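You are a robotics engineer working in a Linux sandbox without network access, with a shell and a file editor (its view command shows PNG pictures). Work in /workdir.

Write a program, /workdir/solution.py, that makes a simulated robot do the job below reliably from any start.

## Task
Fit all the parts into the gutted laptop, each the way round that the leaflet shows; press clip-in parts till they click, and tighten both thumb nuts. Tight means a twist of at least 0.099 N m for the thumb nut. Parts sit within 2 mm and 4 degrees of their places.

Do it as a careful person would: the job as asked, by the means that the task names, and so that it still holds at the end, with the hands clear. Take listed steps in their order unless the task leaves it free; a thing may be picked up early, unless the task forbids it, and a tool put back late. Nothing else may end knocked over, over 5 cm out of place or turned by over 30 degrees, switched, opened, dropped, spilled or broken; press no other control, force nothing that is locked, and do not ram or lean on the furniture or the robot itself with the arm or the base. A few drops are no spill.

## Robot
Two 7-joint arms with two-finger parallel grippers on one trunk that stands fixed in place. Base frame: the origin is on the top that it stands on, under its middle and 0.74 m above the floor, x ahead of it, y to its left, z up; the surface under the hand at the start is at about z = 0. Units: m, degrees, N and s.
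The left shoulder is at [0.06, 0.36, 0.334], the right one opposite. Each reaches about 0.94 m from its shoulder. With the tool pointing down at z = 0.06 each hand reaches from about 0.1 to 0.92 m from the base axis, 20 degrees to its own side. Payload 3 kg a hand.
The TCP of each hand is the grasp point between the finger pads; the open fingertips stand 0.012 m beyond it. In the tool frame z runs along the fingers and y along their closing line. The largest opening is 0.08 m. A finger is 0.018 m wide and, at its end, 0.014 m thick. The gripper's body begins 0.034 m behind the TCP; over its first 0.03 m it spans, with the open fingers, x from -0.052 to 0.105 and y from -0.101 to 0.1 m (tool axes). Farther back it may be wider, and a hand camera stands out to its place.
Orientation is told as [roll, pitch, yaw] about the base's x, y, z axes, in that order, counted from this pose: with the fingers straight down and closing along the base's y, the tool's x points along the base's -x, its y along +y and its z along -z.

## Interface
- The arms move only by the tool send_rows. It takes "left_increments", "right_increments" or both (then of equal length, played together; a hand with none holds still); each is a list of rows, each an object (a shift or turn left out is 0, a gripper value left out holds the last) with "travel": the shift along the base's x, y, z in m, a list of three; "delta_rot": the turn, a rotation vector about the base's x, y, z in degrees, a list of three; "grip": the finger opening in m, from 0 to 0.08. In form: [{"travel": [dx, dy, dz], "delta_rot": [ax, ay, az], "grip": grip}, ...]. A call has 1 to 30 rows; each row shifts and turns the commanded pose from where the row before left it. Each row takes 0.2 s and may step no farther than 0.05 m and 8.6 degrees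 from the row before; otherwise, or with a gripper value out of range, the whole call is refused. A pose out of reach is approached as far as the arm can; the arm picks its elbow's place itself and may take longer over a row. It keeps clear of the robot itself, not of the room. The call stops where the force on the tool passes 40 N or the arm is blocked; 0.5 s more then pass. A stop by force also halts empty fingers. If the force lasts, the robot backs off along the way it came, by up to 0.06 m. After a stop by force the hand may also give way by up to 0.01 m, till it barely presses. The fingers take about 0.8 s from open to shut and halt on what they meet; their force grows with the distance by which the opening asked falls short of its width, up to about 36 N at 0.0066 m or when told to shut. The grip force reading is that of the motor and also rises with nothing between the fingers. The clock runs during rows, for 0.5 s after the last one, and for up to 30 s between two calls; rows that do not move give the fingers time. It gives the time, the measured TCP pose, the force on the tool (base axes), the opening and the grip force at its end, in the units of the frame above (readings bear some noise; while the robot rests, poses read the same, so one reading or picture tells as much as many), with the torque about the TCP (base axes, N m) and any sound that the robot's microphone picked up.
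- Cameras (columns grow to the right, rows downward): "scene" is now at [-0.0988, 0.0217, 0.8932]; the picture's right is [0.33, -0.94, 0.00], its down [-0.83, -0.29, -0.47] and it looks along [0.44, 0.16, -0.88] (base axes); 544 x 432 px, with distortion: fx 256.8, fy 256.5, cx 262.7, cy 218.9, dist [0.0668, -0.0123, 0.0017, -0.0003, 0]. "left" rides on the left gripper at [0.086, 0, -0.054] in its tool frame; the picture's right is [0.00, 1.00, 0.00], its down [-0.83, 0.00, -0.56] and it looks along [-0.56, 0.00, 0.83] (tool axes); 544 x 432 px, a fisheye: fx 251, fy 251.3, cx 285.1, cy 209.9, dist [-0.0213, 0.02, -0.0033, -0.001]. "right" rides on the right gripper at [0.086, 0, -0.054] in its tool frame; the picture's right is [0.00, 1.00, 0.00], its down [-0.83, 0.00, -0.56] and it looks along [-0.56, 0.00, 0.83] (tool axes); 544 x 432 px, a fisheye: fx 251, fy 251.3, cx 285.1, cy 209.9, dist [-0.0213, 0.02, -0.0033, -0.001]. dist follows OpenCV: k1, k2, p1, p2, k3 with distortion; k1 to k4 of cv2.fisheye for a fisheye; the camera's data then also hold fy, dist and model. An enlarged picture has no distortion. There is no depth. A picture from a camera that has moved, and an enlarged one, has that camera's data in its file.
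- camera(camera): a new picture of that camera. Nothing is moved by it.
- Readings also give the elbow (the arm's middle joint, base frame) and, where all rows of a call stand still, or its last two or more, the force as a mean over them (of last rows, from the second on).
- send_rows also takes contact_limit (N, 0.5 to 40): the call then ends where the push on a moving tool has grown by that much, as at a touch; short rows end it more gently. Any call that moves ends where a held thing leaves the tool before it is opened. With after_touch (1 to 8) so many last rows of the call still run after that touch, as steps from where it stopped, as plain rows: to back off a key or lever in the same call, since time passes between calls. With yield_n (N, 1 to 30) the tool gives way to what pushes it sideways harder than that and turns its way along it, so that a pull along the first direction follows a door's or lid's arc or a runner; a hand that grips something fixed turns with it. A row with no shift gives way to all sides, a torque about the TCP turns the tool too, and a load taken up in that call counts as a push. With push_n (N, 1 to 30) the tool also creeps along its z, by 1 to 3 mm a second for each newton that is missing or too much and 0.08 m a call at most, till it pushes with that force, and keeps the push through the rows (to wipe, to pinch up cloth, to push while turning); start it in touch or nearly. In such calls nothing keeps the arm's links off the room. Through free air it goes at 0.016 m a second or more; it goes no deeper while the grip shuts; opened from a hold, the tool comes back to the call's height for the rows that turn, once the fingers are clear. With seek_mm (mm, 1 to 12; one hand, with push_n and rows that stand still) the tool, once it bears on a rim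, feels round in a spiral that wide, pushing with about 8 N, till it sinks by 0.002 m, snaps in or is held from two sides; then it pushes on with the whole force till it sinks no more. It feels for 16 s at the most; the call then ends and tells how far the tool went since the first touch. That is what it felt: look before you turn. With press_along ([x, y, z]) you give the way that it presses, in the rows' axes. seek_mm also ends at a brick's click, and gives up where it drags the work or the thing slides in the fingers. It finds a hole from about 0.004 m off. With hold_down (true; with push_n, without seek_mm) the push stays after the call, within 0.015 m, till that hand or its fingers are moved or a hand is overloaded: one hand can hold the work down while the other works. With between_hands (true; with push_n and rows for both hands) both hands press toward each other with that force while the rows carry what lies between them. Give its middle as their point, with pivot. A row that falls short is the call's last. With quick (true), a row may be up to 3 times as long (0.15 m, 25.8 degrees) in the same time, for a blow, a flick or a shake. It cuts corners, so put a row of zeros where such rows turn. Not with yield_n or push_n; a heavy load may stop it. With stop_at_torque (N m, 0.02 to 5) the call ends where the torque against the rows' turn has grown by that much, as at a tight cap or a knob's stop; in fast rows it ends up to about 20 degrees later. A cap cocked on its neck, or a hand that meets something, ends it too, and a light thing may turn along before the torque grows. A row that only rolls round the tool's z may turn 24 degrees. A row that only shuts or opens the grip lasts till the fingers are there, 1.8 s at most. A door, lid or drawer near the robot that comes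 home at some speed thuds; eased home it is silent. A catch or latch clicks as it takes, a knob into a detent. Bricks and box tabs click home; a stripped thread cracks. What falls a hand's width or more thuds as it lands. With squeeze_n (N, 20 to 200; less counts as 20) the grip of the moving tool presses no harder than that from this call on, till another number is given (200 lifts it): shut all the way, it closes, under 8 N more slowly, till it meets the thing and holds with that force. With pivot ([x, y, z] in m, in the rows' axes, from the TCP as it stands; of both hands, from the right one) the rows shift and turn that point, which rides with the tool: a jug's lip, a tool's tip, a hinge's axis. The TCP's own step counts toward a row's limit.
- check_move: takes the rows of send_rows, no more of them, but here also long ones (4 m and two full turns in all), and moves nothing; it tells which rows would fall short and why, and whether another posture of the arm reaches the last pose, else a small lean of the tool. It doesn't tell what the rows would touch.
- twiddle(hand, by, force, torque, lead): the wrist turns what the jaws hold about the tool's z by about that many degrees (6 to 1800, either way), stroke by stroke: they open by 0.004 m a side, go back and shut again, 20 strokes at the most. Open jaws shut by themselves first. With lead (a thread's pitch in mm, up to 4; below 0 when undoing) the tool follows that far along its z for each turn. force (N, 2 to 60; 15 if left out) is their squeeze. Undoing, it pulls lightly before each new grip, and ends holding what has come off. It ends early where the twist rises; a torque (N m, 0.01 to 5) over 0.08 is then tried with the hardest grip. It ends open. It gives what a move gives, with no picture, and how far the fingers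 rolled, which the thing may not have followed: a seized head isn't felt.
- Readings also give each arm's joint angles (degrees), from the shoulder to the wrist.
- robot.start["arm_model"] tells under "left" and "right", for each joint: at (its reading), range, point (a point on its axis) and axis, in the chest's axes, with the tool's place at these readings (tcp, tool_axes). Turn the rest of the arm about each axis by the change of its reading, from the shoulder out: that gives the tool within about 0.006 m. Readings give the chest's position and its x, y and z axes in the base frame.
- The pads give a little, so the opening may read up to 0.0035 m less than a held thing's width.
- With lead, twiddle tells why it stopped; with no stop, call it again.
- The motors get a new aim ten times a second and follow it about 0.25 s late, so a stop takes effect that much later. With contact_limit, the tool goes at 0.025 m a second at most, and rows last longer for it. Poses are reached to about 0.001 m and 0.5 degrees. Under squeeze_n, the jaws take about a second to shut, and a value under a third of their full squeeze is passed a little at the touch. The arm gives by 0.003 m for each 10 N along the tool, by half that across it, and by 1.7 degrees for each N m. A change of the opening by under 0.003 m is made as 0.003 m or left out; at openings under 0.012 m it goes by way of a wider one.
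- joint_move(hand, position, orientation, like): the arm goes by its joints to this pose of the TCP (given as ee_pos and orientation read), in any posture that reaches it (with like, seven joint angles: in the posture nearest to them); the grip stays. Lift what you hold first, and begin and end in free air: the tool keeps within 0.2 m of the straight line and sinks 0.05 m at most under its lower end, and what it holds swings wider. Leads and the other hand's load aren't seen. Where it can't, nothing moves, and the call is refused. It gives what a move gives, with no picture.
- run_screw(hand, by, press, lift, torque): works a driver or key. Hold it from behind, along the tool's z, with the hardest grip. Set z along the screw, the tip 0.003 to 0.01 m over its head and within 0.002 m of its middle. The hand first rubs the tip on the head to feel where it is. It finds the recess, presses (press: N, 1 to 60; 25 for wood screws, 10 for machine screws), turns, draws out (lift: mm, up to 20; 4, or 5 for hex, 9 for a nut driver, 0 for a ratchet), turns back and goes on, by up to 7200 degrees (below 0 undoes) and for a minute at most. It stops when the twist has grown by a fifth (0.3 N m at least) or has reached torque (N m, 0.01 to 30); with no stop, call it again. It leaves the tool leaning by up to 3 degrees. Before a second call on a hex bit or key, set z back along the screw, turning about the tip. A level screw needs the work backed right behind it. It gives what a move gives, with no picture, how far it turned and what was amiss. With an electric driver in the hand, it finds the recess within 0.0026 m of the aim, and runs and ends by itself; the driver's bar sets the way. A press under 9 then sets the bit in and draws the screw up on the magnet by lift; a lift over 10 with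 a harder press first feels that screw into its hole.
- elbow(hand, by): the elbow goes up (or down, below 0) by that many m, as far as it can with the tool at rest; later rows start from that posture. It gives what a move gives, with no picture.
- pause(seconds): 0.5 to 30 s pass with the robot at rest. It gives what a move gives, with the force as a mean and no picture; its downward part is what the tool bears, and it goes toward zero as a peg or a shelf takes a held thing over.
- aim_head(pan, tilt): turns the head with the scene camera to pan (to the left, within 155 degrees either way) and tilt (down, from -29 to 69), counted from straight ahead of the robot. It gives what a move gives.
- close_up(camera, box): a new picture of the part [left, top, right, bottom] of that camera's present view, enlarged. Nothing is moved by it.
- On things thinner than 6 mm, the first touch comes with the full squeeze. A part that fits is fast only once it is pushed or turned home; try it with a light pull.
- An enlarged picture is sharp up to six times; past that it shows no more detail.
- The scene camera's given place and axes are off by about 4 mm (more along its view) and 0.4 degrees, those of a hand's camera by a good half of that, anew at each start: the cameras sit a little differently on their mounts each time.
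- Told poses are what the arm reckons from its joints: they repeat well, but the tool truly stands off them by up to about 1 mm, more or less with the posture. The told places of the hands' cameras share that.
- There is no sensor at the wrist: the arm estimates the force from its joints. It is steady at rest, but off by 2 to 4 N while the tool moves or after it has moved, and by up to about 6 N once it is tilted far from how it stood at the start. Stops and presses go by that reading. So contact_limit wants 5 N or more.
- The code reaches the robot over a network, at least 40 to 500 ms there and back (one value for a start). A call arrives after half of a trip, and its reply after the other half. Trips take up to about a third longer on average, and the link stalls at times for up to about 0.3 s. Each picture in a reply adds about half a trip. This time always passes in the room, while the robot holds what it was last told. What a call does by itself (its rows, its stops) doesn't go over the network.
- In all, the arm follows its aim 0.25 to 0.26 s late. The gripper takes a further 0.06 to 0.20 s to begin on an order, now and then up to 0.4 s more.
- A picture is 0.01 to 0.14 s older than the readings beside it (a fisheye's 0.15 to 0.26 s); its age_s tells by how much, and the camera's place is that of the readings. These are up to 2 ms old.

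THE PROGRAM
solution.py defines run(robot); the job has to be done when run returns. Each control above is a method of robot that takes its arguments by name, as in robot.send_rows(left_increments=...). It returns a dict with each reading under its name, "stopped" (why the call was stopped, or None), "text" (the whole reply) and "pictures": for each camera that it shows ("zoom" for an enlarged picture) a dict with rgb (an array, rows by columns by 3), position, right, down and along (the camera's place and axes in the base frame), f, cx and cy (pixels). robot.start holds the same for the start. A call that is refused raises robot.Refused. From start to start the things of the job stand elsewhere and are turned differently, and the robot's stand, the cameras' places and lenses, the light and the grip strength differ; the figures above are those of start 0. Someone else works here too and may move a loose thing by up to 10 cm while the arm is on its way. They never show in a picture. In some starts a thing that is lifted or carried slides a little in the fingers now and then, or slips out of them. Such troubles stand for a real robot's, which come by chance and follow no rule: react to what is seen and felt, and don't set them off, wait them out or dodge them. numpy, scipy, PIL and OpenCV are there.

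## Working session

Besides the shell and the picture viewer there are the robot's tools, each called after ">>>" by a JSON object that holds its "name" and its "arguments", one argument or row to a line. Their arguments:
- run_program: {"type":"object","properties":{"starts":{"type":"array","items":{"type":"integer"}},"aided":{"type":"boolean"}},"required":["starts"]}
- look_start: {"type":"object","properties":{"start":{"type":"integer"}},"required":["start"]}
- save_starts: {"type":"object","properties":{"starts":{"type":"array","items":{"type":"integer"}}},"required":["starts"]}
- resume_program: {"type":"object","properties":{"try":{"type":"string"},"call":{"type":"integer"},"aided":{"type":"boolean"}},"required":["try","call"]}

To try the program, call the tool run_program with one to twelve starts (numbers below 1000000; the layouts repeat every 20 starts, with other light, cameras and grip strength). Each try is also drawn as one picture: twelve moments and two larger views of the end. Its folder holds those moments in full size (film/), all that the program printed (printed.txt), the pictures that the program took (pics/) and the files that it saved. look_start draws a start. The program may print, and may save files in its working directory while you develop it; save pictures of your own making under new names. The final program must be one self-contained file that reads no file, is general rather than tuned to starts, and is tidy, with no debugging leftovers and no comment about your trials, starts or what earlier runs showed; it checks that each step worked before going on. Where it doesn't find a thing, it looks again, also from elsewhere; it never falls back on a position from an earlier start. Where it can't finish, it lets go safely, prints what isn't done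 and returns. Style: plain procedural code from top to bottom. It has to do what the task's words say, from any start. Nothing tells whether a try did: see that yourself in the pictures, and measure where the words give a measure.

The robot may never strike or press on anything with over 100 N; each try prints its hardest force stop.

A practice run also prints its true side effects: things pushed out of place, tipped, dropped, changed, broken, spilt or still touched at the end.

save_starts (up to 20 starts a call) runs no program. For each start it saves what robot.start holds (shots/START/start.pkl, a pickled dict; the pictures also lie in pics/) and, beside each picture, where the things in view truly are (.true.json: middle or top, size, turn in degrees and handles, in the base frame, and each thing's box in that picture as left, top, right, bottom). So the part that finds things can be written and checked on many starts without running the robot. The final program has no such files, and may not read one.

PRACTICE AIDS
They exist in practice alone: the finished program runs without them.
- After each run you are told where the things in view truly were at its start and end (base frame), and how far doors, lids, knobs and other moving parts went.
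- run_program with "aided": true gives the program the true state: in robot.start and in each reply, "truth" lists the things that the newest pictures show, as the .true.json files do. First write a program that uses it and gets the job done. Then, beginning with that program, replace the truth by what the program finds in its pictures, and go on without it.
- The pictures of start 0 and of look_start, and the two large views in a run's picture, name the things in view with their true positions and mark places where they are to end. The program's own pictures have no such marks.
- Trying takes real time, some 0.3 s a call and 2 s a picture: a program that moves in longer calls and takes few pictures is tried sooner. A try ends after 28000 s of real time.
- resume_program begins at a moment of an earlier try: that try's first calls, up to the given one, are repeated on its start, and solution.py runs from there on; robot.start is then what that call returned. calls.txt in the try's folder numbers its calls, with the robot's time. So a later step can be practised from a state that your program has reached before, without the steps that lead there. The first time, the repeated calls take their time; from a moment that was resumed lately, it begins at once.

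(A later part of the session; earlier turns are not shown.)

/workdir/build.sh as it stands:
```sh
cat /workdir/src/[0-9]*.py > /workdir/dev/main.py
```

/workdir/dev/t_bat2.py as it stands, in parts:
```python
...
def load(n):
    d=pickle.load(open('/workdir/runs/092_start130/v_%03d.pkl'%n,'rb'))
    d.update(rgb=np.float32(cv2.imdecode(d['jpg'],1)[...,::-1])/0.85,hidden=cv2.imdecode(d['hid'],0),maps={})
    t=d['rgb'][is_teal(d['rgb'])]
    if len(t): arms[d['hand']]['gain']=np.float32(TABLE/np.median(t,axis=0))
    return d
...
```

```bash
cd /workdir; sed -n '/STEP 50/,$p' runs/093_start150/log.txt | grep 'fit \|<\|SAY' | grep -v "best_plan\|fit settle" | cut -c1-210 | sed -n 5,75p; python - <<'EOF'
import re,pickle,cv2,numpy as np
L=open('/workdir/runs/093_start150/log.txt').read().split('STEP 50')[1]
n=re.findall(r'fit inspect v (\d+)',L)+re.findall(r'picture (\d+)',L)[-2:]
ims=[]
for k in n[:8]:
    d=pickle.load(open('/workdir/runs/093_start150/v_%03d.pkl'%int(k),'rb'))
    im=cv2.resize(cv2.imdecode(d['jpg'],1),(380,380)); cv2.putText(im,'v%s'%(k),(4,16),0,.6,(0,255,255),2); ims.append(im)
while len(ims)<8: ims.append(0*ims[0])
cv2.imwrite('/workdir/o.png',np.vstack([np.hstack(ims[i:i+4]) for i in range(0,8,4)]))
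EOF
```

```text
 215   479 SAY Trouble: the fingers met something on their way to the battery.
 220   484 <locate 3.7s ('battery', '(449.43 -108.22 9.97 | -22.48 -0.11 -87.42)')
 226   487 <come_down 2.6s ('right', '(410.41 -110.16 32.40 | -180.00 0.00 -177.15)')
 231   489 <shove_off 4.9s True
 233   493 <locate 3.6s ('battery', '(460.08 -107.67 -0.02 | 0.00 -0.01 -88.44)')
 240   498    fit pick v 51 (459.83 -107.72 5.18 | 0.07 -3.53 -88.37) d (-0.08 -0.11 0.04 | 0.07 0.01 0.01) ±(0.18 0.08 0.15 | 0.37 0.12 0.08) share 0.74
 252   503    fit best_of v 52 (459.54 -105.02 51.34 | 0.21 -3.92 -88.05) d (-0.15 -0.19 -0.23 | 0.16 -0.29 0.31) ±(0.13 0.17 0.25 | 0.29 0.21 0.20) share 0.55
 252   503    fit best_of v 52 (459.40 -104.99 51.07 | 0.68 -4.22 -87.87) d (-0.20 -0.33 -0.50 | 0.64 -0.59 0.49) ±(0.18 0.19 0.31 | 0.32 0.28 0.23) share 0.77
 252   503    fit best_of v 52 (459.07 -102.84 52.24 | -0.65 -1.95 -87.30) d (-2.28 -0.60 0.81 | -0.65 1.68 1.07) ±(0.49 0.22 0.49 | 0.42 0.62 0.30) share 0.90
 254   504    fit best_of v 53 (459.29 -105.12 63.31 | 0.11 -3.94 -88.02) d (-0.16 -0.34 -0.26 | 0.06 -0.31 0.35) ±(0.12 0.17 0.25 | 0.27 0.22 0.19) share 0.83
 254   505    fit best_of v 53 (458.81 -103.10 64.33 | -0.81 -1.74 -87.21) d (0.15 -0.18 0.08 | -0.16 0.21 0.08) ±(0.12 0.17 0.27 | 0.27 0.22 0.20) share 0.90
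 254   505 <pick 11.1s (-1.52 -0.36 0.61 | -1.05 -1.76 -1.08)
 256   507    fit best_of v 54 (242.76 70.85 53.57 | -0.28 -0.48 -89.04) d (-0.17 0.26 -0.33 | -0.10 -0.42 -0.34) ±(0.12 0.23 0.33 | 0.31 0.26 0.24) share 0.63
 256   507    fit best_of v 54 (243.03 70.75 53.46 | 0.11 -0.70 -89.43) d (-0.07 0.53 -0.44 | 0.29 -0.65 -0.74) ±(0.18 0.35 0.53 | 0.44 0.39 0.38) share 0.64
 256   507    fit best_of v 54 (241.57 70.29 49.97 | -1.37 -3.25 -87.97) d (0.35 -0.93 -3.92 | -1.19 -3.20 0.71) ±(0.54 0.19 0.42 | 0.37 0.57 0.29) share 0.79
 257   509    fit measure_laptop v 55 (312.98 28.78 -0.15 | 0.01 0.05 -88.92) d (-0.68 -0.32 0.35 | 0.01 0.05 -0.12) ±(0.25 0.10 0.15 | 0.12 0.10 0.07) share 0.94
 261   512    fit best_of v 56 (241.56 71.20 31.63 | 0.18 0.13 -88.71) d (-0.16 0.12 -0.22 | -0.15 -0.40 0.07) ±(0.13 0.29 0.34 | 0.33 0.26 0.27) share 0.52
 261   512    fit best_of v 56 (240.32 71.06 31.82 | -1.16 0.10 -87.60) d (-0.04 -1.12 -0.03 | -1.50 -0.43 1.18) ±(0.18 0.43 0.61 | 0.47 0.43 0.40) share 0.54
 261   512    fit best_of v 56 (242.51 70.18 26.49 | 0.50 -3.94 -89.20) d (0.94 1.02 -5.36 | 0.17 -4.48 -0.39) ±(0.62 0.24 0.48 | 0.40 0.62 0.32) share 0.66
 262   514    fit measure_laptop v 57 (313.32 28.72 0.13 | 0.02 0.04 -88.90) d (0.06 0.34 0.28 | 0.01 -0.01 0.02) ±(0.20 0.10 0.11 | 0.13 0.10 0.07) share 0.97
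 266   518    fit best_of v 58 (241.91 70.92 20.92 | -0.31 0.41 -88.63) d (0.04 -0.39 -0.34 | -0.45 -0.23 0.26) ±(0.12 0.23 0.33 | 0.29 0.25 0.23) share 0.60
 266   518    fit best_of v 58 (242.21 70.98 20.01 | -0.39 -0.14 -88.71) d (0.00 -0.10 -1.26 | -0.52 -0.78 0.18) ±(0.18 0.25 0.39 | 0.38 0.31 0.27) share 0.65
 266   518    fit best_of v 58 (242.57 70.53 18.90 | 0.15 -1.18 -89.06) d (0.48 0.25 -2.36 | 0.02 -1.82 -0.17) ±(0.62 0.22 0.48 | 0.42 0.66 0.30) share 0.66
 267   519    fit measure_laptop v 59 (313.02 28.74 0.08 | -0.02 0.07 -88.90) d (-0.02 -0.30 -0.05 | -0.03 0.02 -0.00) ±(0.19 0.12 0.11 | 0.13 0.11 0.08) share 0.99
 275   524 <set_in 19.3s 3.7
 281   527    fit measure_laptop v 60 (313.50 28.86 -0.10 | 0.04 0.04 -88.96) d (-0.11 0.48 -0.19 | 0.05 -0.02 -0.06) ±(0.19 0.12 0.31 | 0.09 0.11 0.06) share 0.95
 282   527    fit inspect v 61 (244.33 70.42 13.68 | 0.24 -0.65 -90.14) d (1.18 1.61 1.79 | 0.20 -0.70 -1.18) ±(0.21 0.09 0.20 | 0.76 0.27 0.07) share 0.79
 285   529    fit measure_laptop v 62 (313.07 28.84 -0.15 | 0.04 0.06 -88.98) d (0.01 -0.42 -0.04 | 0.01 0.02 -0.02) ±(0.19 0.09 0.25 | 0.14 0.07 0.04) share 0.98
 286   531    fit inspect v 63 (243.99 69.31 13.98 | -0.98 0.06 -90.00) d (2.29 1.66 2.14 | -1.03 -0.00 -1.02) ±(0.17 0.07 0.15 | 0.46 0.28 0.07) share 0.92
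 286   531 <inspect 5.6s False
 289   535    fit find_laptop v 64 (313.81 28.85 -1.68 | 0.05 -0.13 -88.79) d (-0.07 -3.54 -1.68 | 0.05 -0.13 0.19) ±(0.20 0.16 0.43 | 0.24 0.21 0.07) share 0.80
 289   535    fit find_laptop v 64 (313.81 28.89 -1.66 | 0.10 -0.19 -88.78) d (-0.04 -0.01 0.02 | 0.05 -0.07 0.01) ±(0.20 0.16 0.43 | 0.24 0.21 0.07) share 0.81
 291   539    fit measure_laptop v 65 (313.88 29.00 -0.30 | 0.11 0.11 -88.96) d (-0.11 0.07 1.36 | 0.01 0.31 -0.17) ±(0.20 0.13 0.15 | 0.13 0.08 0.05) share 0.93
 291   539 <find_laptop 8.1s (313.88 29.00 -0.30 | 0.11 0.11 -88.96)
 294   541    fit measure_laptop v 66 (313.34 28.73 -0.10 | 0.13 0.12 -88.97) d (0.26 -0.54 0.20 | 0.02 0.00 -0.01) ±(0.18 0.09 0.22 | 0.09 0.10 0.06) share 0.93
 295   542    fit inspect v 67 (244.39 70.77 13.45 | 1.09 -0.91 -90.22) d (0.70 1.84 1.61 | 0.96 -1.03 -1.25) ±(0.38 0.11 0.30 | 0.75 0.36 0.10) share 0.67
 298   544    fit measure_laptop v 68 (313.14 28.99 -0.23 | 0.15 0.09 -88.97) d (-0.26 -0.20 -0.13 | 0.02 -0.02 0.00) ±(0.15 0.14 0.27 | 0.13 0.10 0.06) share 0.98
 299   545    fit inspect v 69 (243.77 70.54 13.18 | -1.18 -0.51 -89.79) d (1.18 1.43 1.51 | -1.33 -0.61 -0.82) ±(0.39 0.11 0.30 | 0.62 0.45 0.12) share 0.71
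 299   545 <inspect 6.5s False
 299   545 <fit_part TROUBLE the battery does not lie right in its place
 299   545 SAY Trouble: the battery does not lie right in its place.
 301   553 <locate 5.2s ('battery', '(244.67 69.88 14.73 | 0.75 -1.41 -90.31)')
 309   560    fit pick v 72 (244.13 69.55 14.26 | -0.31 -0.05 -90.03) d (0.18 -0.17 0.01 | -0.17 0.16 0.04) ±(0.08 0.05 0.12 | 0.41 0.12 0.05) share 0.86
 322   567    fit best_of v 73 (244.81 68.86 54.15 | 0.24 0.10 -89.23) d (-0.01 -0.29 -0.02 | 0.25 0.15 0.90) ±(0.15 0.07 0.13 | 0.45 0.24 0.11) share 0.61
 322   567    fit best_of v 73 (244.49 68.95 53.50 | 0.58 1.11 -89.54) d (-0.09 -0.61 -0.66 | 0.59 1.16 0.59) ±(0.16 0.08 0.19 | 0.63 0.22 0.09) share 0.73
 322   567    fit best_of v 73 (244.03 71.00 51.81 | -1.47 -0.23 -89.15) d (-2.15 -1.08 -2.36 | -1.46 -0.18 0.98) ±(0.26 0.05 0.17 | 0.58 0.18 0.07) share 0.87
 324   569    fit best_of v 74 (244.97 68.86 66.40 | 0.37 0.16 -89.00) d (-0.01 -0.14 -0.06 | 0.38 0.21 1.13) ±(0.15 0.07 0.14 | 0.47 0.25 0.11) share 0.44
 324   569    fit best_of v 74 (244.63 69.01 65.65 | 0.96 1.58 -89.49) d (-0.06 0.13 -0.16 | 0.38 0.46 0.05) ±(0.14 0.07 0.13 | 0.44 0.18 0.08) share 0.66
 324   569 <pick 14.3s (0.33 -0.37 0.96 | 0.96 -1.68 -0.31)
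 326   571    fit best_of v 75 (242.45 71.74 53.41 | 0.36 0.41 -88.94) d (-0.04 -0.01 -0.13 | 0.31 0.23 -0.03) ±(0.15 0.07 0.13 | 0.44 0.16 0.08) share 0.76
 326   571    fit best_of v 75 (242.42 71.70 53.14 | 2.43 0.23 -89.00) d (0.01 -0.05 -0.40 | 2.38 0.05 -0.09) ±(0.19 0.10 0.27 | 0.77 0.25 0.11) share 0.74
 326   571    fit best_of v 75 (241.85 73.70 51.35 | -0.59 -1.26 -88.46) d (-2.00 -0.59 -2.20 | -0.64 -1.44 0.45) ±(0.18 0.05 0.14 | 0.44 0.17 0.06) share 0.96
 328   573    fit best_of v 76 (242.33 71.88 65.18 | 0.34 0.46 -89.06) d (-0.06 -0.17 -0.06 | 0.19 0.18 -0.15) ±(0.14 0.07 0.13 | 0.44 0.17 0.08) share 0.66
 328   573    fit best_of v 76 (241.62 73.82 63.01 | -0.64 -1.26 -88.48) d (0.00 -0.26 -0.05 | -0.16 -0.10 -0.03) ±(0.12 0.04 0.10 | 0.32 0.13 0.06) share 0.96
 329   574    fit measure_laptop v 77 (313.12 28.66 -0.11 | 0.12 0.04 -88.97) d (0.33 -0.03 0.12 | -0.03 -0.05 -0.00) ±(0.23 0.09 0.16 | 0.12 0.09 0.07) share 0.91
 334   577    fit best_of v 78 (242.27 71.39 31.61 | 0.01 -0.17 -89.00) d (-0.01 0.11 -0.03 | -0.06 0.00 -0.02) ±(0.12 0.05 0.10 | 0.33 0.16 0.07) share 0.86
 334   577    fit best_of v 78 (242.28 71.40 31.59 | -0.04 -0.17 -89.00) d (-0.01 0.12 -0.05 | -0.11 0.00 -0.02) ±(0.14 0.05 0.13 | 0.43 0.18 0.07) share 0.86
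 334   577    fit best_of v 78 (242.00 70.79 32.50 | -1.77 -1.35 -89.52) d (0.59 -0.17 0.86 | -1.84 -1.18 -0.54) ±(0.25 0.06 0.18 | 0.56 0.21 0.09) share 0.73
 335   578    fit measure_laptop v 79 (313.17 28.62 -0.12 | 0.10 0.07 -88.93) d (0.04 0.05 -0.01 | -0.01 0.02 0.04) ±(0.32 0.13 0.24 | 0.12 0.09 0.06) share 0.99
 339   582    fit best_of v 80 (242.21 71.26 20.72 | -0.02 -0.22 -89.02) d (-0.08 0.05 0.08 | -0.09 -0.05 -0.04) ±(0.13 0.05 0.10 | 0.35 0.14 0.06) share 0.86
 339   582    fit best_of v 80 (242.21 71.29 20.78 | -0.12 -0.19 -89.02) d (-0.11 0.05 0.14 | -0.19 -0.02 -0.04) ±(0.16 0.05 0.13 | 0.46 0.16 0.07) share 0.86
 339   582    fit best_of v 80 (242.21 71.50 20.73 | 0.02 -0.18 -89.02) d (-0.31 0.06 0.10 | -0.05 -0.01 -0.04) ±(0.19 0.05 0.14 | 0.43 0.17 0.07) share 0.86
 340   583    fit measure_laptop v 81 (312.56 28.86 0.14 | 0.06 0.06 -88.97) d (-0.25 -0.60 0.26 | -0.05 -0.00 -0.04) ±(0.24 0.16 0.29 | 0.12 0.11 0.09) share 0.28
 340   584    fit measure_laptop v 81 (310.53 29.29 -0.07 | 0.10 0.07 -88.83) d (-0.72 -2.63 0.05 | -0.01 0.00 0.09) ±(0.45 0.33 0.59 | 0.15 0.15 0.12) share 0.85
 340   584    fit measure_laptop v 81 (310.53 29.28 -0.07 | 0.10 0.07 -88.84) d (0.02 0.01 0.00 | -0.00 -0.00 -0.01) ±(0.41 0.30 0.56 | 0.15 0.15 0.11) share 0.83
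 348   587 <set_in 18.3s 4.5
 354   590    fit measure_laptop v 82 (311.04 28.88 -0.23 | 0.08 0.05 -88.91) d (0.40 0.50 -0.16 | -0.02 -0.02 -0.07) ±(0.33 0.20 0.38 | 0.10 0.13 0.10) share 0.45
 354   590    fit measure_laptop v 82 (313.49 28.95 -0.23 | 0.10 0.05 -88.96) d (0.39 2.95 -0.16 | 0.00 -0.01 -0.12) ±(0.20 0.12 0.32 | 0.09 0.11 0.06) share 0.95
 354   590    fit measure_laptop v 82 (313.48 28.96 -0.26 | 0.10 0.06 -88.97) d (-0.01 -0.01 -0.03 | 0.00 0.00 -0.00) ±(0.20 0.12 0.31 | 0.09 0.11 0.06) share 0.95
 355   591    fit inspect v 83 (242.49 71.50 12.61 | -1.77 0.21 -89.12) d (0.17 -0.19 0.95 | -1.88 0.15 -0.16) ±(0.16 0.17 0.20 | 0.51 0.31 0.15) share 0.28
 358   593    fit measure_laptop v 84 (313.11 28.82 -0.13 | 0.09 0.06 -88.98) d (0.14 -0.37 0.12 | -0.01 0.00 -0.02) ±(0.19 0.09 0.25 | 0.14 0.07 0.04) share 0.98
```

View /workdir/o.png

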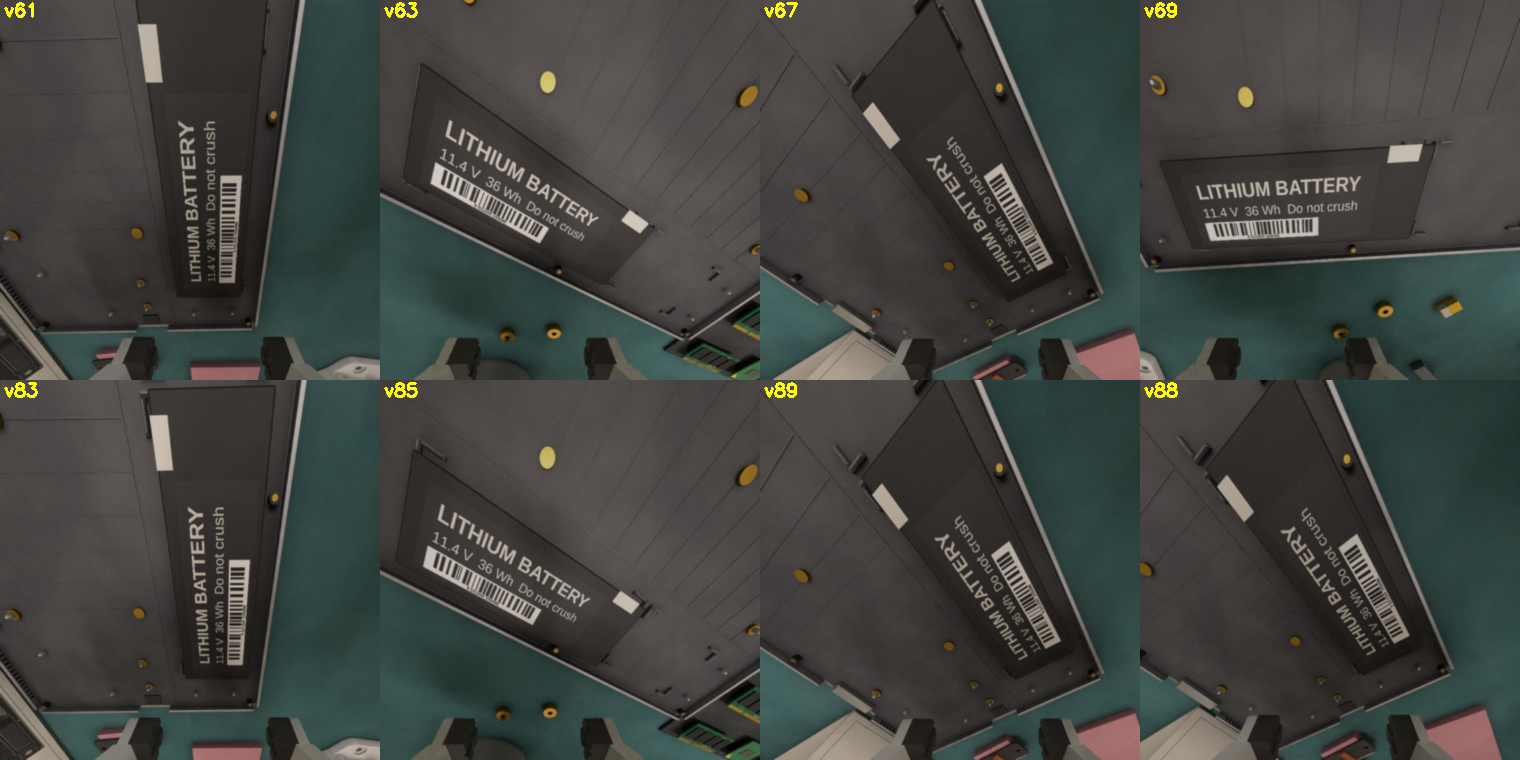

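```bash
cd /workdir; sh build.sh; python dev/unused.py; diff <(cat src_091/*.py) <(cat src/*.py)
```

```text
unused global run
long [] 2091 lines
1106c1106,1107
<     for rank, (score, pose, view) in enumerate(sorted(found, key=lambda f: -f[0])[:12]):
---
>     found.sort(key=lambda f: -f[0])
>     for rank, (score, pose, view) in enumerate(found[:12] + [f for f in found[12:] if in_laptop(f[1][:3, 3])][:4]):
1466a1468,1473
> def footprint(kind, margin=0.0):
>     """A grid of points on the ground under a part, in its own frame."""
>     low, high = corners(MODELS[kind]).min(0) - margin, corners(MODELS[kind]).max(0) + margin
>     return np.array(list(itertools.product(*np.linspace(low, high, 7).T[:2], [0])))
> 
> 
1469,1470c1476
<     low, high = corners(MODELS[kind]).min(0), corners(MODELS[kind]).max(0)
<     foot = np.array(list(itertools.product(*np.linspace(low, high, 7).T[:2], [0])))
---
>     foot = footprint(kind)
1683c1689
< def come_down(robot, kind, pose, holds):
---
> def come_down(robot, kind, pose, holds, view=None):
1685c1691
<     _, hand, _, hold = best_plan(kind, [pose], for_either_hand(holds))
---
>     _, hand, _, hold = best_plan(kind, [pose], for_either_hand(holds), view)
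1719c1725
< def draw_out(robot, kind, part):
---
> def draw_out(robot, kind, part, view):
1721,1724c1727,1737
<     hand, tool = come_down(robot, kind, part, touches(kind, LEANS, (0, 25, -25)))
<     rim, shifts = carry(part, corners(MODELS[kind])), [turn(z=way) @ (0.05, 0, 0) for way in range(0, 360, 20)]
<     lower(robot, hand, raised(tool, -2.5 * MM), steer=False)
<     for shift in sorted(shifts, key=lambda s: crowding(rim + s) + abs(part[0, 3] + s[0] - 0.38) / 3)[:9]:
---
>     def hardship(shift):
>         ground = np.vstack([foot + share * shift for share in (0.25, 0.5, 0.75, 1)] + [about + shift]) * (1, 1, 0)
>         ground = ground[~within(kind, part, ground, 2 * MM)]
>         bare = sample(likeness(view, TABLE), project(view, ground) / 2, beyond=0.5) > 0.2
>         return crowding(rim + shift) + abs(part[0, 3] + shift[0] - 0.38) / 3 - (step["wary"] > 1) * bare.mean()
> 
>     rim, foot, about = (carry(part, p) for p in (corners(MODELS[kind]), footprint(kind), footprint(kind, 0.02)))
>     hand, tool = come_down(robot, kind, part, touches(kind, LEANS, (0, 25, -25)), view)
>     if lower(robot, hand, raised(tool, -2.5 * MM), steer=False) > 7 * MM:
>         raise Trouble(f"the fingers do not get down onto the {kind}")
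>     for shift in sorted((turn(z=way) @ (0.05, 0, 0) for way in range(0, 360, 20)), key=hardship)[:9]:
1733a1747,1774
> def propped(kind, part):
>     """Whether a part has fallen so that it stands aslant, with one edge on the table."""
>     return kind != "main board" and tilt(part) > 10 and carry(part, corners(MODELS[kind]))[:, 2].min() < 4 * MM
> 
> 
> def shove_off(robot, kind, part):
>     """Push a part off what it leans on, with the shut fingertips behind its high edge; tell whether a hand could."""
>     middle = carry(part, corners(MODELS[kind][:1]).mean(0))
>     slope = flat(*middle[:2], 0, np.degrees(np.arctan2(part[1, 2], part[0, 2])))
>     rim = carry(inv(slope) @ part, corners(MODELS[kind]))
>     (back, _, edge), holds = rim[rim[:, 0].argmin()], []
>     shift = slope[:3, 0] * (min(-back, 0.04) + 6 * MM)
>     for yaw, aside in itertools.product(range(0, 360, 90), np.array([0, 0.5, -0.5]) * rim[:, 1].max()):
>         path = [(x, aside + y, 0) for x in np.arange(back - 0.032, 0, MM) for y in np.linspace(-0.014, 0.014, 8)]
>         level = max(edge - 5 * MM, ground_at(carry(slope, path)).max() + 2 * MM)
>         tool = tips_at(back - (0.018 if yaw % 180 else 0.013), aside, level, yaw)
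>         if level < edge + MODELS[kind][0]["high"] / 2 and hand_gap(frame(shift) @ slope @ tool, 0) > 0:
>             holds.append({"cost": 2 * bool(aside), "spare": 0, "opening": 0, "tool": tool})
>     if not best_plan(kind, [slope], for_either_hand(holds))[1]:
>         return False
>     hand, tool = come_down(robot, kind, slope, holds)
>     lower(robot, hand, tool)
>     rows = [{"travel": [0, 0, MM]}] + rows_to(hand, frame(shift) @ tool_pose(hand), 3 * MM)
>     send(robot, hand, rows + [{"travel": (-2 * MM * slope[:3, 0]).tolist()}] * 2, contact_limit=12, after_touch=2)
>     rise(robot, hand)
>     return True
> 
> 
1903a1945,1950
>         if step["failed"] and bother < 15 and propped(name, part) and shove_off(robot, name, part):
>             continue
>         if step["wary"] > 50 and part[2, 3] < 5 * MM:       # time and again the fingers found no room beside it
>             step["wary"] /= 4
>             draw_out(robot, name, part, view)
>             continue
1924c1971
<             draw_out(robot, name, part)
---
>             draw_out(robot, name, part, view)
```

```bash
cd /workdir; sed -n 1460,1485p dev/main.py; echo ......; sed -n 1680,1780p dev/main.py; echo ......; sed -n 1925,2091p dev/main.py; grep -n "^def within\|^def sample\|^def likeness\|^def project\|^def best_plan\|^def lower\|^TABLE\|^def crowding" dev/main.py
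```

```text
                    found.append((cost + setback(hand, tool) - min(gap, least) / MM, hand, hold, joints))
    for _, hand, hold, joints in sorted(found, key=lambda f: f[0])[:12]:
        way = winding_route(hand, joints)
        if way:
            return hand, dict(hold, way=way)
    return None


def footprint(kind, margin=0.0):
    """A grid of points on the ground under a part, in its own frame."""
    low, high = corners(MODELS[kind]).min(0) - margin, corners(MODELS[kind]).max(0) + margin
    return np.array(list(itertools.product(*np.linspace(low, high, 7).T[:2], [0])))


def clear_places(robot, hand, kind, part):
    """Poses in which the part would lie well apart on the bare table, the nearest first, each with a view of it."""
    foot = footprint(kind)
    areas = [np.array([0.38, y, 0]) for y in np.arange(room["right"] + 0.2, room["left"] - 0.15, 0.2)]
    ends, own = np.array([part, laptop["pose"] @ step["seat"]])[:, :3, 3], arms[hand]["points"][0, 1]
    for area in sorted(areas, key=lambda a: abs(a[1] - own) + norm(a - ends, axis=1).sum())[:6]:
        view = None if in_laptop(area, -0.05) else look_over(robot, area, OVER_ALL, 0.3)
        if not view:
            continue
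        grid = np.dstack(np.meshgrid(*[np.arange(-0.3, 0.3, 0.004)] * 2, 0)) + area
        table = (likeness(view, TABLE) > 0.3) & (view["hidden"][::2, ::2] == 0)
        bare = sample(np.uint8(table), project(view, grid) / 2)
......
            seen[proper(kind)].insert(0, (1, place))
            step.update(reversed=False, rolling=tool[:3, 1])
            let_go(robot, hand, 3 * MM)
            glide(robot, hand, hover, pace=0.01)
            return
    step["failed"].append((hand, part @ hold["tool"]))
    raise Trouble(f"there is no room to turn the {kind} over")


def come_down(robot, kind, pose, holds, view=None):
    """Bring a hand's shut fingertips just over their place in the handiest of these holds: (hand, the tool's pose)."""
    _, hand, _, hold = best_plan(kind, [pose], for_either_hand(holds), view)
    if not hand:
        raise Trouble(f"no hand can touch the {kind}")
    tool = pose @ hold["tool"]
    step["failed"].append((hand, tool))
    go(robot, hand, [backed(tool, CRUISE)], tool)
    grip(robot, hand, 0)
    glide(robot, hand, backed(tool, tool[2, 3] + 0.014), pace=0.015)
    lower(robot, hand, backed(tool, tool[2, 3] + 6 * MM), 4 * MM)
    return hand, tool


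def press(robot, kind, place, clicked=False):
    """Press a part in its place; tell whether it is home, as a clip-in part is only once it has clicked."""
    hand, tool = come_down(robot, kind, laptop["pose"] @ place, touches(kind, LEANS[:4]))
    rest = force(hand)
    lower(robot, hand, raised(tool, -2.5 * MM), steer=False)
    gap = push(robot, hand, rest, 32 if kind in CLIP_IN else 12, step["heard"]) - tool[2, 3]
    glide(robot, hand, backed(tool, tool[2, 3] + 0.02), pace=0.01)
    return gap < 1.5 * MM if kind not in CLIP_IN else snapped(step["heard"]) or clicked and gap < MM


def elbow_room(points):
    """How far the nearest of these points is from the room's things, the arms' feet and the table's edge."""
    feet = np.array([arms[hand]["points"][0, :2] for hand in HANDS])
    return min(room_gap(points).min(), norm(points[:, None, :2] - feet, axis=2).min() - 0.09,
               points[:, 0].min() - room["front"])


def crowding(points):
    """How badly a part with these corners is hemmed in."""
    return -elbow_room(points) - elbow_room(points.mean(0, keepdims=True)) + 0.1 * in_laptop(points, 0.01).any()


def draw_out(robot, kind, part, view):
    """Bear on a part that cannot be gripped where it lies and draw it toward the open table."""
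    def hardship(shift):
        ground = np.vstack([foot + share * shift for share in (0.25, 0.5, 0.75, 1)] + [about + shift]) * (1, 1, 0)
        ground = ground[~within(kind, part, ground, 2 * MM)]
        bare = sample(likeness(view, TABLE), project(view, ground) / 2, beyond=0.5) > 0.2
        return crowding(rim + shift) + abs(part[0, 3] + shift[0] - 0.38) / 3 - (step["wary"] > 1) * bare.mean()

    rim, foot, about = (carry(part, p) for p in (corners(MODELS[kind]), footprint(kind), footprint(kind, 0.02)))
    hand, tool = come_down(robot, kind, part, touches(kind, LEANS, (0, 25, -25)), view)
    if lower(robot, hand, raised(tool, -2.5 * MM), steer=False) > 7 * MM:
        raise Trouble(f"the fingers do not get down onto the {kind}")
    for shift in sorted((turn(z=way) @ (0.05, 0, 0) for way in range(0, 360, 20)), key=hardship)[:9]:
        joints = solve(hand, frame(shift) @ tool, posture(hand))
        if joints is not None and clearance(hand, joints, arms[other(hand)]["resting"]) > -4 * MM \
                and min(hand_gap(frame(share * shift) @ tool, 0) for share in (0.2, 0.5, 1)) > 0:
            send(robot, hand, rows_to(hand, frame(shift) @ tool_pose(hand), 3 * MM), push_n=10, press_along=[0, 0, -1])
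            break
    send(robot, hand, [{"travel": [0, 0, 6 * MM]}] * 3)
    rise(robot, hand)


def propped(kind, part):
    """Whether a part has fallen so that it stands aslant, with one edge on the table."""
    return kind != "main board" and tilt(part) > 10 and carry(part, corners(MODELS[kind]))[:, 2].min() < 4 * MM


def shove_off(robot, kind, part):
    """Push a part off what it leans on, with the shut fingertips behind its high edge; tell whether a hand could."""
    middle = carry(part, corners(MODELS[kind][:1]).mean(0))
    slope = flat(*middle[:2], 0, np.degrees(np.arctan2(part[1, 2], part[0, 2])))
    rim = carry(inv(slope) @ part, corners(MODELS[kind]))
    (back, _, edge), holds = rim[rim[:, 0].argmin()], []
    shift = slope[:3, 0] * (min(-back, 0.04) + 6 * MM)
    for yaw, aside in itertools.product(range(0, 360, 90), np.array([0, 0.5, -0.5]) * rim[:, 1].max()):
        path = [(x, aside + y, 0) for x in np.arange(back - 0.032, 0, MM) for y in np.linspace(-0.014, 0.014, 8)]
        level = max(edge - 5 * MM, ground_at(carry(slope, path)).max() + 2 * MM)
        tool = tips_at(back - (0.018 if yaw % 180 else 0.013), aside, level, yaw)
        if level < edge + MODELS[kind][0]["high"] / 2 and hand_gap(frame(shift) @ slope @ tool, 0) > 0:
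            holds.append({"cost": 2 * bool(aside), "spare": 0, "opening": 0, "tool": tool})
    if not best_plan(kind, [slope], for_either_hand(holds))[1]:
        return False
    hand, tool = come_down(robot, kind, slope, holds)
    lower(robot, hand, tool)
    rows = [{"travel": [0, 0, MM]}] + rows_to(hand, frame(shift) @ tool_pose(hand), 3 * MM)
    send(robot, hand, rows + [{"travel": (-2 * MM * slope[:3, 0]).tolist()}] * 2, contact_limit=12, after_touch=2)
    rise(robot, hand)
    return True


def sweeps(kind, part, view):
    """Ways for the end of a speaker to push a part out over bare table: (cost, its pose, the shift)."""
    rim = carry(part, corners(MODELS[kind]))
    for way, side, far in itertools.product(range(0, 360, 5), (0, 180), (0.07, 0.11, 0.15)):
        ahead = turn(z=way)[:, 0]
        behind = ((rim - part[:3, 3]) @ ahead).min() - 0.018
......
    measure_room(robot)
    for hand in HANDS:
        tool = tool_pose(hand)
        glide(robot, hand, frame((-0.02 * (tool[0, 3] > 0.4), 0, max(0, OVER_ALL - tool[2, 3]))) @ tool)
    for hand in HANDS:
        park(robot, hand)
    measure_room(robot)
    take_stock(robot, ["laptop", *GRIPS], 90 * ("laptop" in seen))
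    if not seen["laptop"]:
        raise Trouble("the laptop is not in sight")
    laptop["pose"] = laptop["home"] = seen["laptop"][0][1]
    for kind in GRIPS.keys() - {"main board"}:      # what is not in sight may lie under the board
        seen[kind] += [(0, levelled(pose, 0)) for _, pose in seen["main board"][:1]]
    add_to_laptop([])


def take(robot, kind, seat):
    """Find the part and pick it up in a grip that suits its seat; first move it out of a corner or set it right."""
    for bother in (6, 10, 15, 25, 25, 25):
        name, part, view = locate(robot, kind)
        if step["failed"] and bother < 15 and propped(name, part) and shove_off(robot, name, part):
            continue
        if step["wary"] > 50 and part[2, 3] < 5 * MM:       # time and again the fingers found no room beside it
            step["wary"] /= 4
            draw_out(robot, name, part, view)
            continue
        upset, among = name in UPSET or step["reversed"], in_laptop(part[:3, 3], 0.03)
        options = for_either_hand(rolling_grips(name, part)) if upset else seatings(kind, seat, laptop["pose"])
        rough = for_either_hand(rough_grips(name))
        exact, rough = (narrowed(name, options), narrowed(name, rough)) if among else (options, rough)
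        cost, hand, pose, hold = best_plan(name, variants(name, part), exact, view)
        cost, fetcher, _, loose = best_plan(name, [part], rough, view, cost - options[0][0] - bother)
        if cost > 12 and is_small(name) and elbow_room(part[None, :3, 3]) < 0.1:
            fetcher, loose = cramped_grip(name, part, view) or (fetcher, loose)
        place = clear_place(robot, fetcher, name, part, loose, options) if fetcher else None
        if place is not None:
            pick(robot, fetcher, name, part, loose)
            lay_down(robot, fetcher, place @ loose["tool"])
        elif hand and upset:
            roll_over(robot, hand, name, pose, hold)
        elif hand:
            pick(robot, hand, kind, pose, hold)
            return hand
        elif is_small(name) and kind != "speaker":
            rake_out(robot, name, part, view)
        else:
            draw_out(robot, name, part, view)
    raise Trouble(f"the {kind} cannot be brought within a good grip")


def bring(robot, kind, seat):
    """Take a part and leave it in its seat; a nut is screwed down at once."""
    options = seatings(kind, seat, laptop["pose"])
    if not options or options[0][0] > 5 and not step["failed"]:
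        slide_laptop(robot, seats()[len(laptop["fitted"]):][:4])
    if not seatings(kind, seat, laptop["pose"]):
        raise Trouble(f"no hand reaches the place of the {kind}")
    hand = take(robot, kind, seat)
    step.update(heard=len(sounds), pressed=0, tight=False, over=0)
    if kind == "thumb nut":
        left = set_in(robot, hand, seat, 7 * MM)
        step["reversed"] = left < 1.8 * MM
        if step["reversed"]:
            raise Trouble("the thumb nut slides over the thread and seems to be upside down")
        step["hand"] = hand
        step["tight"] = screw_down(robot, hand, left)
    else:
        resting, leeway = (1.5, 0) if kind not in CLIP_IN else (2.6, 1.9) if is_small(kind) else (4.5, 0)
        left = set_in(robot, hand, seat, arms[hand]["load"]["early"] + resting * MM, leeway * MM)
        step.update(hand=hand, over=min(left, 2 * MM) * (kind in CLIP_IN))
        let_go(robot, hand, 1.2 * MM if kind in HEMMED_IN else 3 * MM)


def fit_part(robot, kind, seat):
    """Bring a part to its seat unless it lies there already, see that it lies right, and make it fast."""
    if not step["hand"]:
        bring(robot, kind, seat)
    place = inspect(robot, step["hand"], kind, seat, step["over"])
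    if place is None and (snapped(step["heard"]) and kind in CLIP_IN or step["tight"]):
        place = seat
    if place is None:
        find_laptop(robot)
        place = inspect(robot, step["hand"], kind, seat, step["over"])
    if place is None or step["pressed"] > 2:
        step.update(hand=None, reversed=kind in BLOCKS and place is not None)
        seen[kind].insert(0, (1, laptop["pose"] @ seat))
        raise Trouble(f"the {kind} does not lie right in its place")
    down = place[2, 3] < seat[2, 3] + 1.5 * MM
    if kind == "thumb nut":
        step["tight"] = step["tight"] and down or tighten_again(robot, seat, place)
        home = step["tight"]
    else:
        step["pressed"] += 1
        home = kind == "heat sink" and down or press(robot, kind, levelled(place, seat[2, 3]))
    if not home:
        raise Trouble(f"the {kind} does not go home")
    laptop["fitted"].append((kind, levelled(place, seat[2, 3])))
    add_to_laptop(moved(MODELS[kind], laptop["fitted"][-1][1]))


def recover(robot):
    """Put back what is still held, note where a part that slipped out has fallen, and lift the hands."""
    for hand in HANDS:
        load = arms[hand]["load"]
        if holding(hand):
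            lay_down(robot, hand, load["home"])
        elif load:
            fallen, arms[hand]["load"] = tool_pose(hand) @ load["pose"], None
            if load["exact"] and apart(fallen, laptop["pose"] @ step["seat"]) < 0.02:
                step["hand"] = hand
            else:
                seen[proper(load["kind"])].insert(0, (1, levelled(fallen, 0)))
            rise(robot, hand)
            grip(robot, hand, 0.04)     # a card may still hang between the fingers by its faces
        rise(robot, hand)
    if laptop["lost"]:
        find_laptop(robot)


def persist(robot, tries, action, *arguments):
    """Try an action till it works, putting things in order before each try; tell whether it worked."""
    for _ in range(tries):
        try:
            recover(robot)
            action(robot, *arguments)
            return True
        except (Trouble, robot.Refused, ValueError, LookupError, cv2.error) as trouble:
            print(f"Trouble: {trouble}.")
    return False


def seats():
    return [(kind, frame(np.array(foot) * MM)) for kind, *foot in STEPS]


def get_ready(robot):
    now.update(robot.start)
    learn_arms(robot.start)
    return persist(robot, 2, look_round) and sum(persist(robot, 3, calibrate, hand) for hand in HANDS[::-1]) > 0


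def do_step(robot, kind, seat):
    step.update(seat=seat, failed=[], absent=[], wary=1, hand=None, reversed=False, rolling=np.zeros(3))
    step.update(heard=len(sounds), pressed=0, tight=False, over=0)
    return persist(robot, TRIES, fit_part, kind, seat)


def press_again(robot, kind, place):
    """See that no later step has lifted a fitted part."""
    step["heard"] = len(sounds)
    if not press(robot, kind, place, clicked=True):
        raise Trouble(f"the {kind} does not go home")


def run(robot):
    """Do the leaflet's steps in their order, draw both arms back, and tell what is left undone."""
    if get_ready(robot) and all(do_step(robot, kind, seat) for kind, seat in seats()):
        for kind, place in laptop["fitted"][::-1]:
            if kind in EASILY_LIFTED and not persist(robot, 3, press_again, kind, place):
                print(f"Not done: seeing that the {kind} is still home.")
    for hand in HANDS:
        if not persist(robot, 2, park, hand) and arms[hand]["load"]:
            lower(robot, hand, at_height(tool_pose(hand), TIP))
            let_go(robot, hand, 4 * MM)
    for kind, _ in seats()[len(laptop["fitted"]):]:
        print(f"Not done: the {kind}.")
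92:TABLE, PINK, FLOOR, HOLE = (70, 115, 115), (220, 150, 165), (94, 101, 104), (45, 50, 50)
592:def lower(robot, hand, pose, stride=2.5 * MM, steer=True):
713:def project(view, points):
718:def sample(image, pixels, how=cv2.INTER_LINEAR, beyond=0):
861:def likeness(view, colour):
1036:def within(kind, pose, point, margin=0.0):
1437:def best_plan(kind, parts, options, view=None, limit=np.inf):
1720:def crowding(points):
```

```bash
cd /workdir; sed -n 588,615p dev/main.py; sed -n 710,728p dev/main.py; sed -n 858,872p dev/main.py; sed -n 1034,1045p dev/main.py; sed -n 1435,1450p dev/main.py; grep -n "wary" dev/main.py
```

```text
            return
    raise Trouble(f"the {hand} hand fell short of its aim")


def lower(robot, hand, pose, stride=2.5 * MM, steer=True):
    """Lower the tool in small steps, held to the pose's line, till it is there or is held up; give the height left."""
    asked = tool_pose(hand)[2, 3]
    while True:
        tool = tool_pose(hand)
        left, lag = tool[2, 3] - pose[2, 3], tool[2, 3] - asked
        if lag > 2.5 * MM:
            send(robot, hand, [{"travel": [0, 0, (lag - 0.5 * MM) / 2]}] * 2)
        if left < 0.25 * MM or lag > 2.5 * MM:
            return left
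        down = max(min(left, stride), 0.5 * MM)
        asked -= down
        miss = steer * np.r_[pose[:2, 3] - tool[:2, 3], 0, difference(pose @ inv(tool))[3:]]
        miss *= 0.8 * (np.abs(miss) > SLACK)
        aim = frame(tool[:3, 3] + miss[:3] - (0, 0, down), nudge(miss)[:3, :3] @ tool[:3, :3])
        if send(robot, hand, rows_to(hand, aim, MM) + [{}]):
            return tool_pose(hand)[2, 3] - pose[2, 3]


def force(hand):
    return np.array(now[hand + "_contact_force"])


def snapped(since):
CAMERA = frame((0.086, 0, -0.054), np.array([(0, 1, 0), (-0.8276, 0, -0.5613), (-0.5613, 0, 0.8276)]).T)


def project(view, points):
    ahead = carry(inv(view["pose"]), points)
    return view["f"] * ahead[..., :2] / np.maximum(ahead[..., 2:], 0.01) + view["centre"]


def sample(image, pixels, how=cv2.INTER_LINEAR, beyond=0):
    pixels = np.asarray(pixels, np.float32).reshape(len(pixels), -1, 2)
    return cv2.remap(image, pixels[..., 0], pixels[..., 1], how, borderValue=beyond)


def as_view(picture):
    axes = Rotation.from_matrix(np.array([picture["right"], picture["down"], picture["along"]]).T).as_matrix()
    return {"pose": frame(picture["position"], axes), "f": picture["f"], "rgb": picture["rgb"].astype(np.float32),
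            "centre": np.array([picture["cx"], picture["cy"]])}


    return red - 0.94 * green + 1j * (blue - 1.01 * green), rgb.mean(-1)


def likeness(view, colour):
    """How much each pixel looks like the colour, in shade or under glare, from 0 to 1."""
    if colour not in view["maps"]:
        tint, light = tint_and_light(view["rgb"][::2, ::2] * arms[view["hand"]]["gain"])
        own_tint, own_light = tint_and_light(np.float32(colour))
        if abs(own_tint) > 20:
            ratio = tint / own_tint
            like = np.exp(-0.5 * (np.angle(ratio) / 0.26) ** 2) * np.clip(2.4 * np.abs(ratio) - 0.5, 0, 1)
        else:
            lighter = np.log((light + 30) / (own_light + 30))
            lighter = np.clip(lighter, -0.1 if colour == DARK else -9, 0 if colour in (STEEL, WHITE) else 9)
            like = np.exp(-0.5 * ((np.abs(tint) / (8 + 0.06 * light)) ** 4 + (lighter / 0.28) ** 2))


def within(kind, pose, point, margin=0.0):
    rim = MODELS[kind][0]["rim"]
    return (np.abs(carry(inv(pose), point)[..., :2]) < rim.max(0) + margin).all(-1)


def in_laptop(point, margin=0.0):
    return "pose" in laptop and within("laptop", laptop["pose"], point, margin)


def add_to_laptop(shapes):


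def best_plan(kind, parts, options, view=None, limit=np.inf):
    """The cheapest of the options (cost, hand, grip) on any of the part's like poses: (cost, hand, part, grip)."""
    best = limit, None, None, None
    for (cost, hand, hold), part in itertools.product(options, parts):
        tool = part @ hold["tool"]
        if cost < best[0] - 0.3:
            cost += hindrance(kind, part, hold, view) + setback(hand, tool)
        if cost < best[0] - 0.3:
            cost += effort(hand, tool, backed(tool, CRUISE), hold["opening"])
        if cost < best[0] - 0.3 and has_way(hand, backed(tool, CRUISE), tool):
            best = cost, hand, part, hold
    return best


1416:        cost += step["wary"] * np.sum(1 - np.minimum(1, 2 * bare))
1547:        step["wary"] *= 4
1731:        return crowding(rim + shift) + abs(part[0, 3] + shift[0] - 0.38) / 3 - (step["wary"] > 1) * bare.mean()
1947:        if step["wary"] > 50 and part[2, 3] < 5 * MM:       # time and again the fingers found no room beside it
1948:            step["wary"] /= 4
2067:    step.update(seat=seat, failed=[], absent=[], wary=1, hand=None, reversed=False, rolling=np.zeros(3))
```

```bash
cd /workdir; awk '/^def locate/,/^def [a-k,m-z]/' dev/main.py | head -50; sed -n 872,876p dev/main.py; cp dev/main.py solution.py; python -c "import ast;ast.parse(open('solution.py').read())"; cp -r src src_094
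```

```text
def locate(robot, kind):
    """Find a loose part where it was last seen, or else anywhere on the table: (how it lies, its pose, the view)."""
    doubtful = []
    if len(step["absent"]) % 3 == 2:
        seen[kind] = []
    for turned, least in ((None, 0.28), (90, 0.17), (-90, 0.17)):
        if turned is not None:
            print(f"Looking all over the table for the {kind}.")
            take_stock(robot, [kind], turned)
            seen[kind] = sorted(seen[kind] + doubtful, key=lambda f: -f[0])[:4]
        while seen[kind]:
            near = seen[kind].pop(0)[1]
            for aside, height in ((0, 0.2), (100, 0.16)):
                view = look_over(robot, near[:3, 3], height, 0.16, aside)
                found = however_it_lies(kind, [with_backdrop(view)], near, 0.13) if view else []
                good = [(name, pose) for score, pose, name in found if score > least and (
                    score > 0.7 * found[0][0] or in_laptop(pose[:3, 3]) and apart(pose, near) < 0.015)]
                if good:
                    name, pose = min(good, key=lambda g: (g[0] in UPSET) + apart(g[1], near))
                    seen[kind] = [(1, pose)] + [(s, p) for s, p in seen[kind] if apart(p, pose) > 0.015]
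                    return name, settle(name, pose, view)[0], view
                doubtful += [sighting[:2] for sighting in found[:1]]
    step["absent"].clear()
    raise Trouble(f"the {kind} is nowhere to be seen")


def find_laptop(robot):
            like = np.exp(-0.5 * ((np.abs(tint) / (8 + 0.06 * light)) ** 4 + (lighter / 0.28) ** 2))
        view["maps"][colour] = np.float32(like)
    return view["maps"][colour]
```

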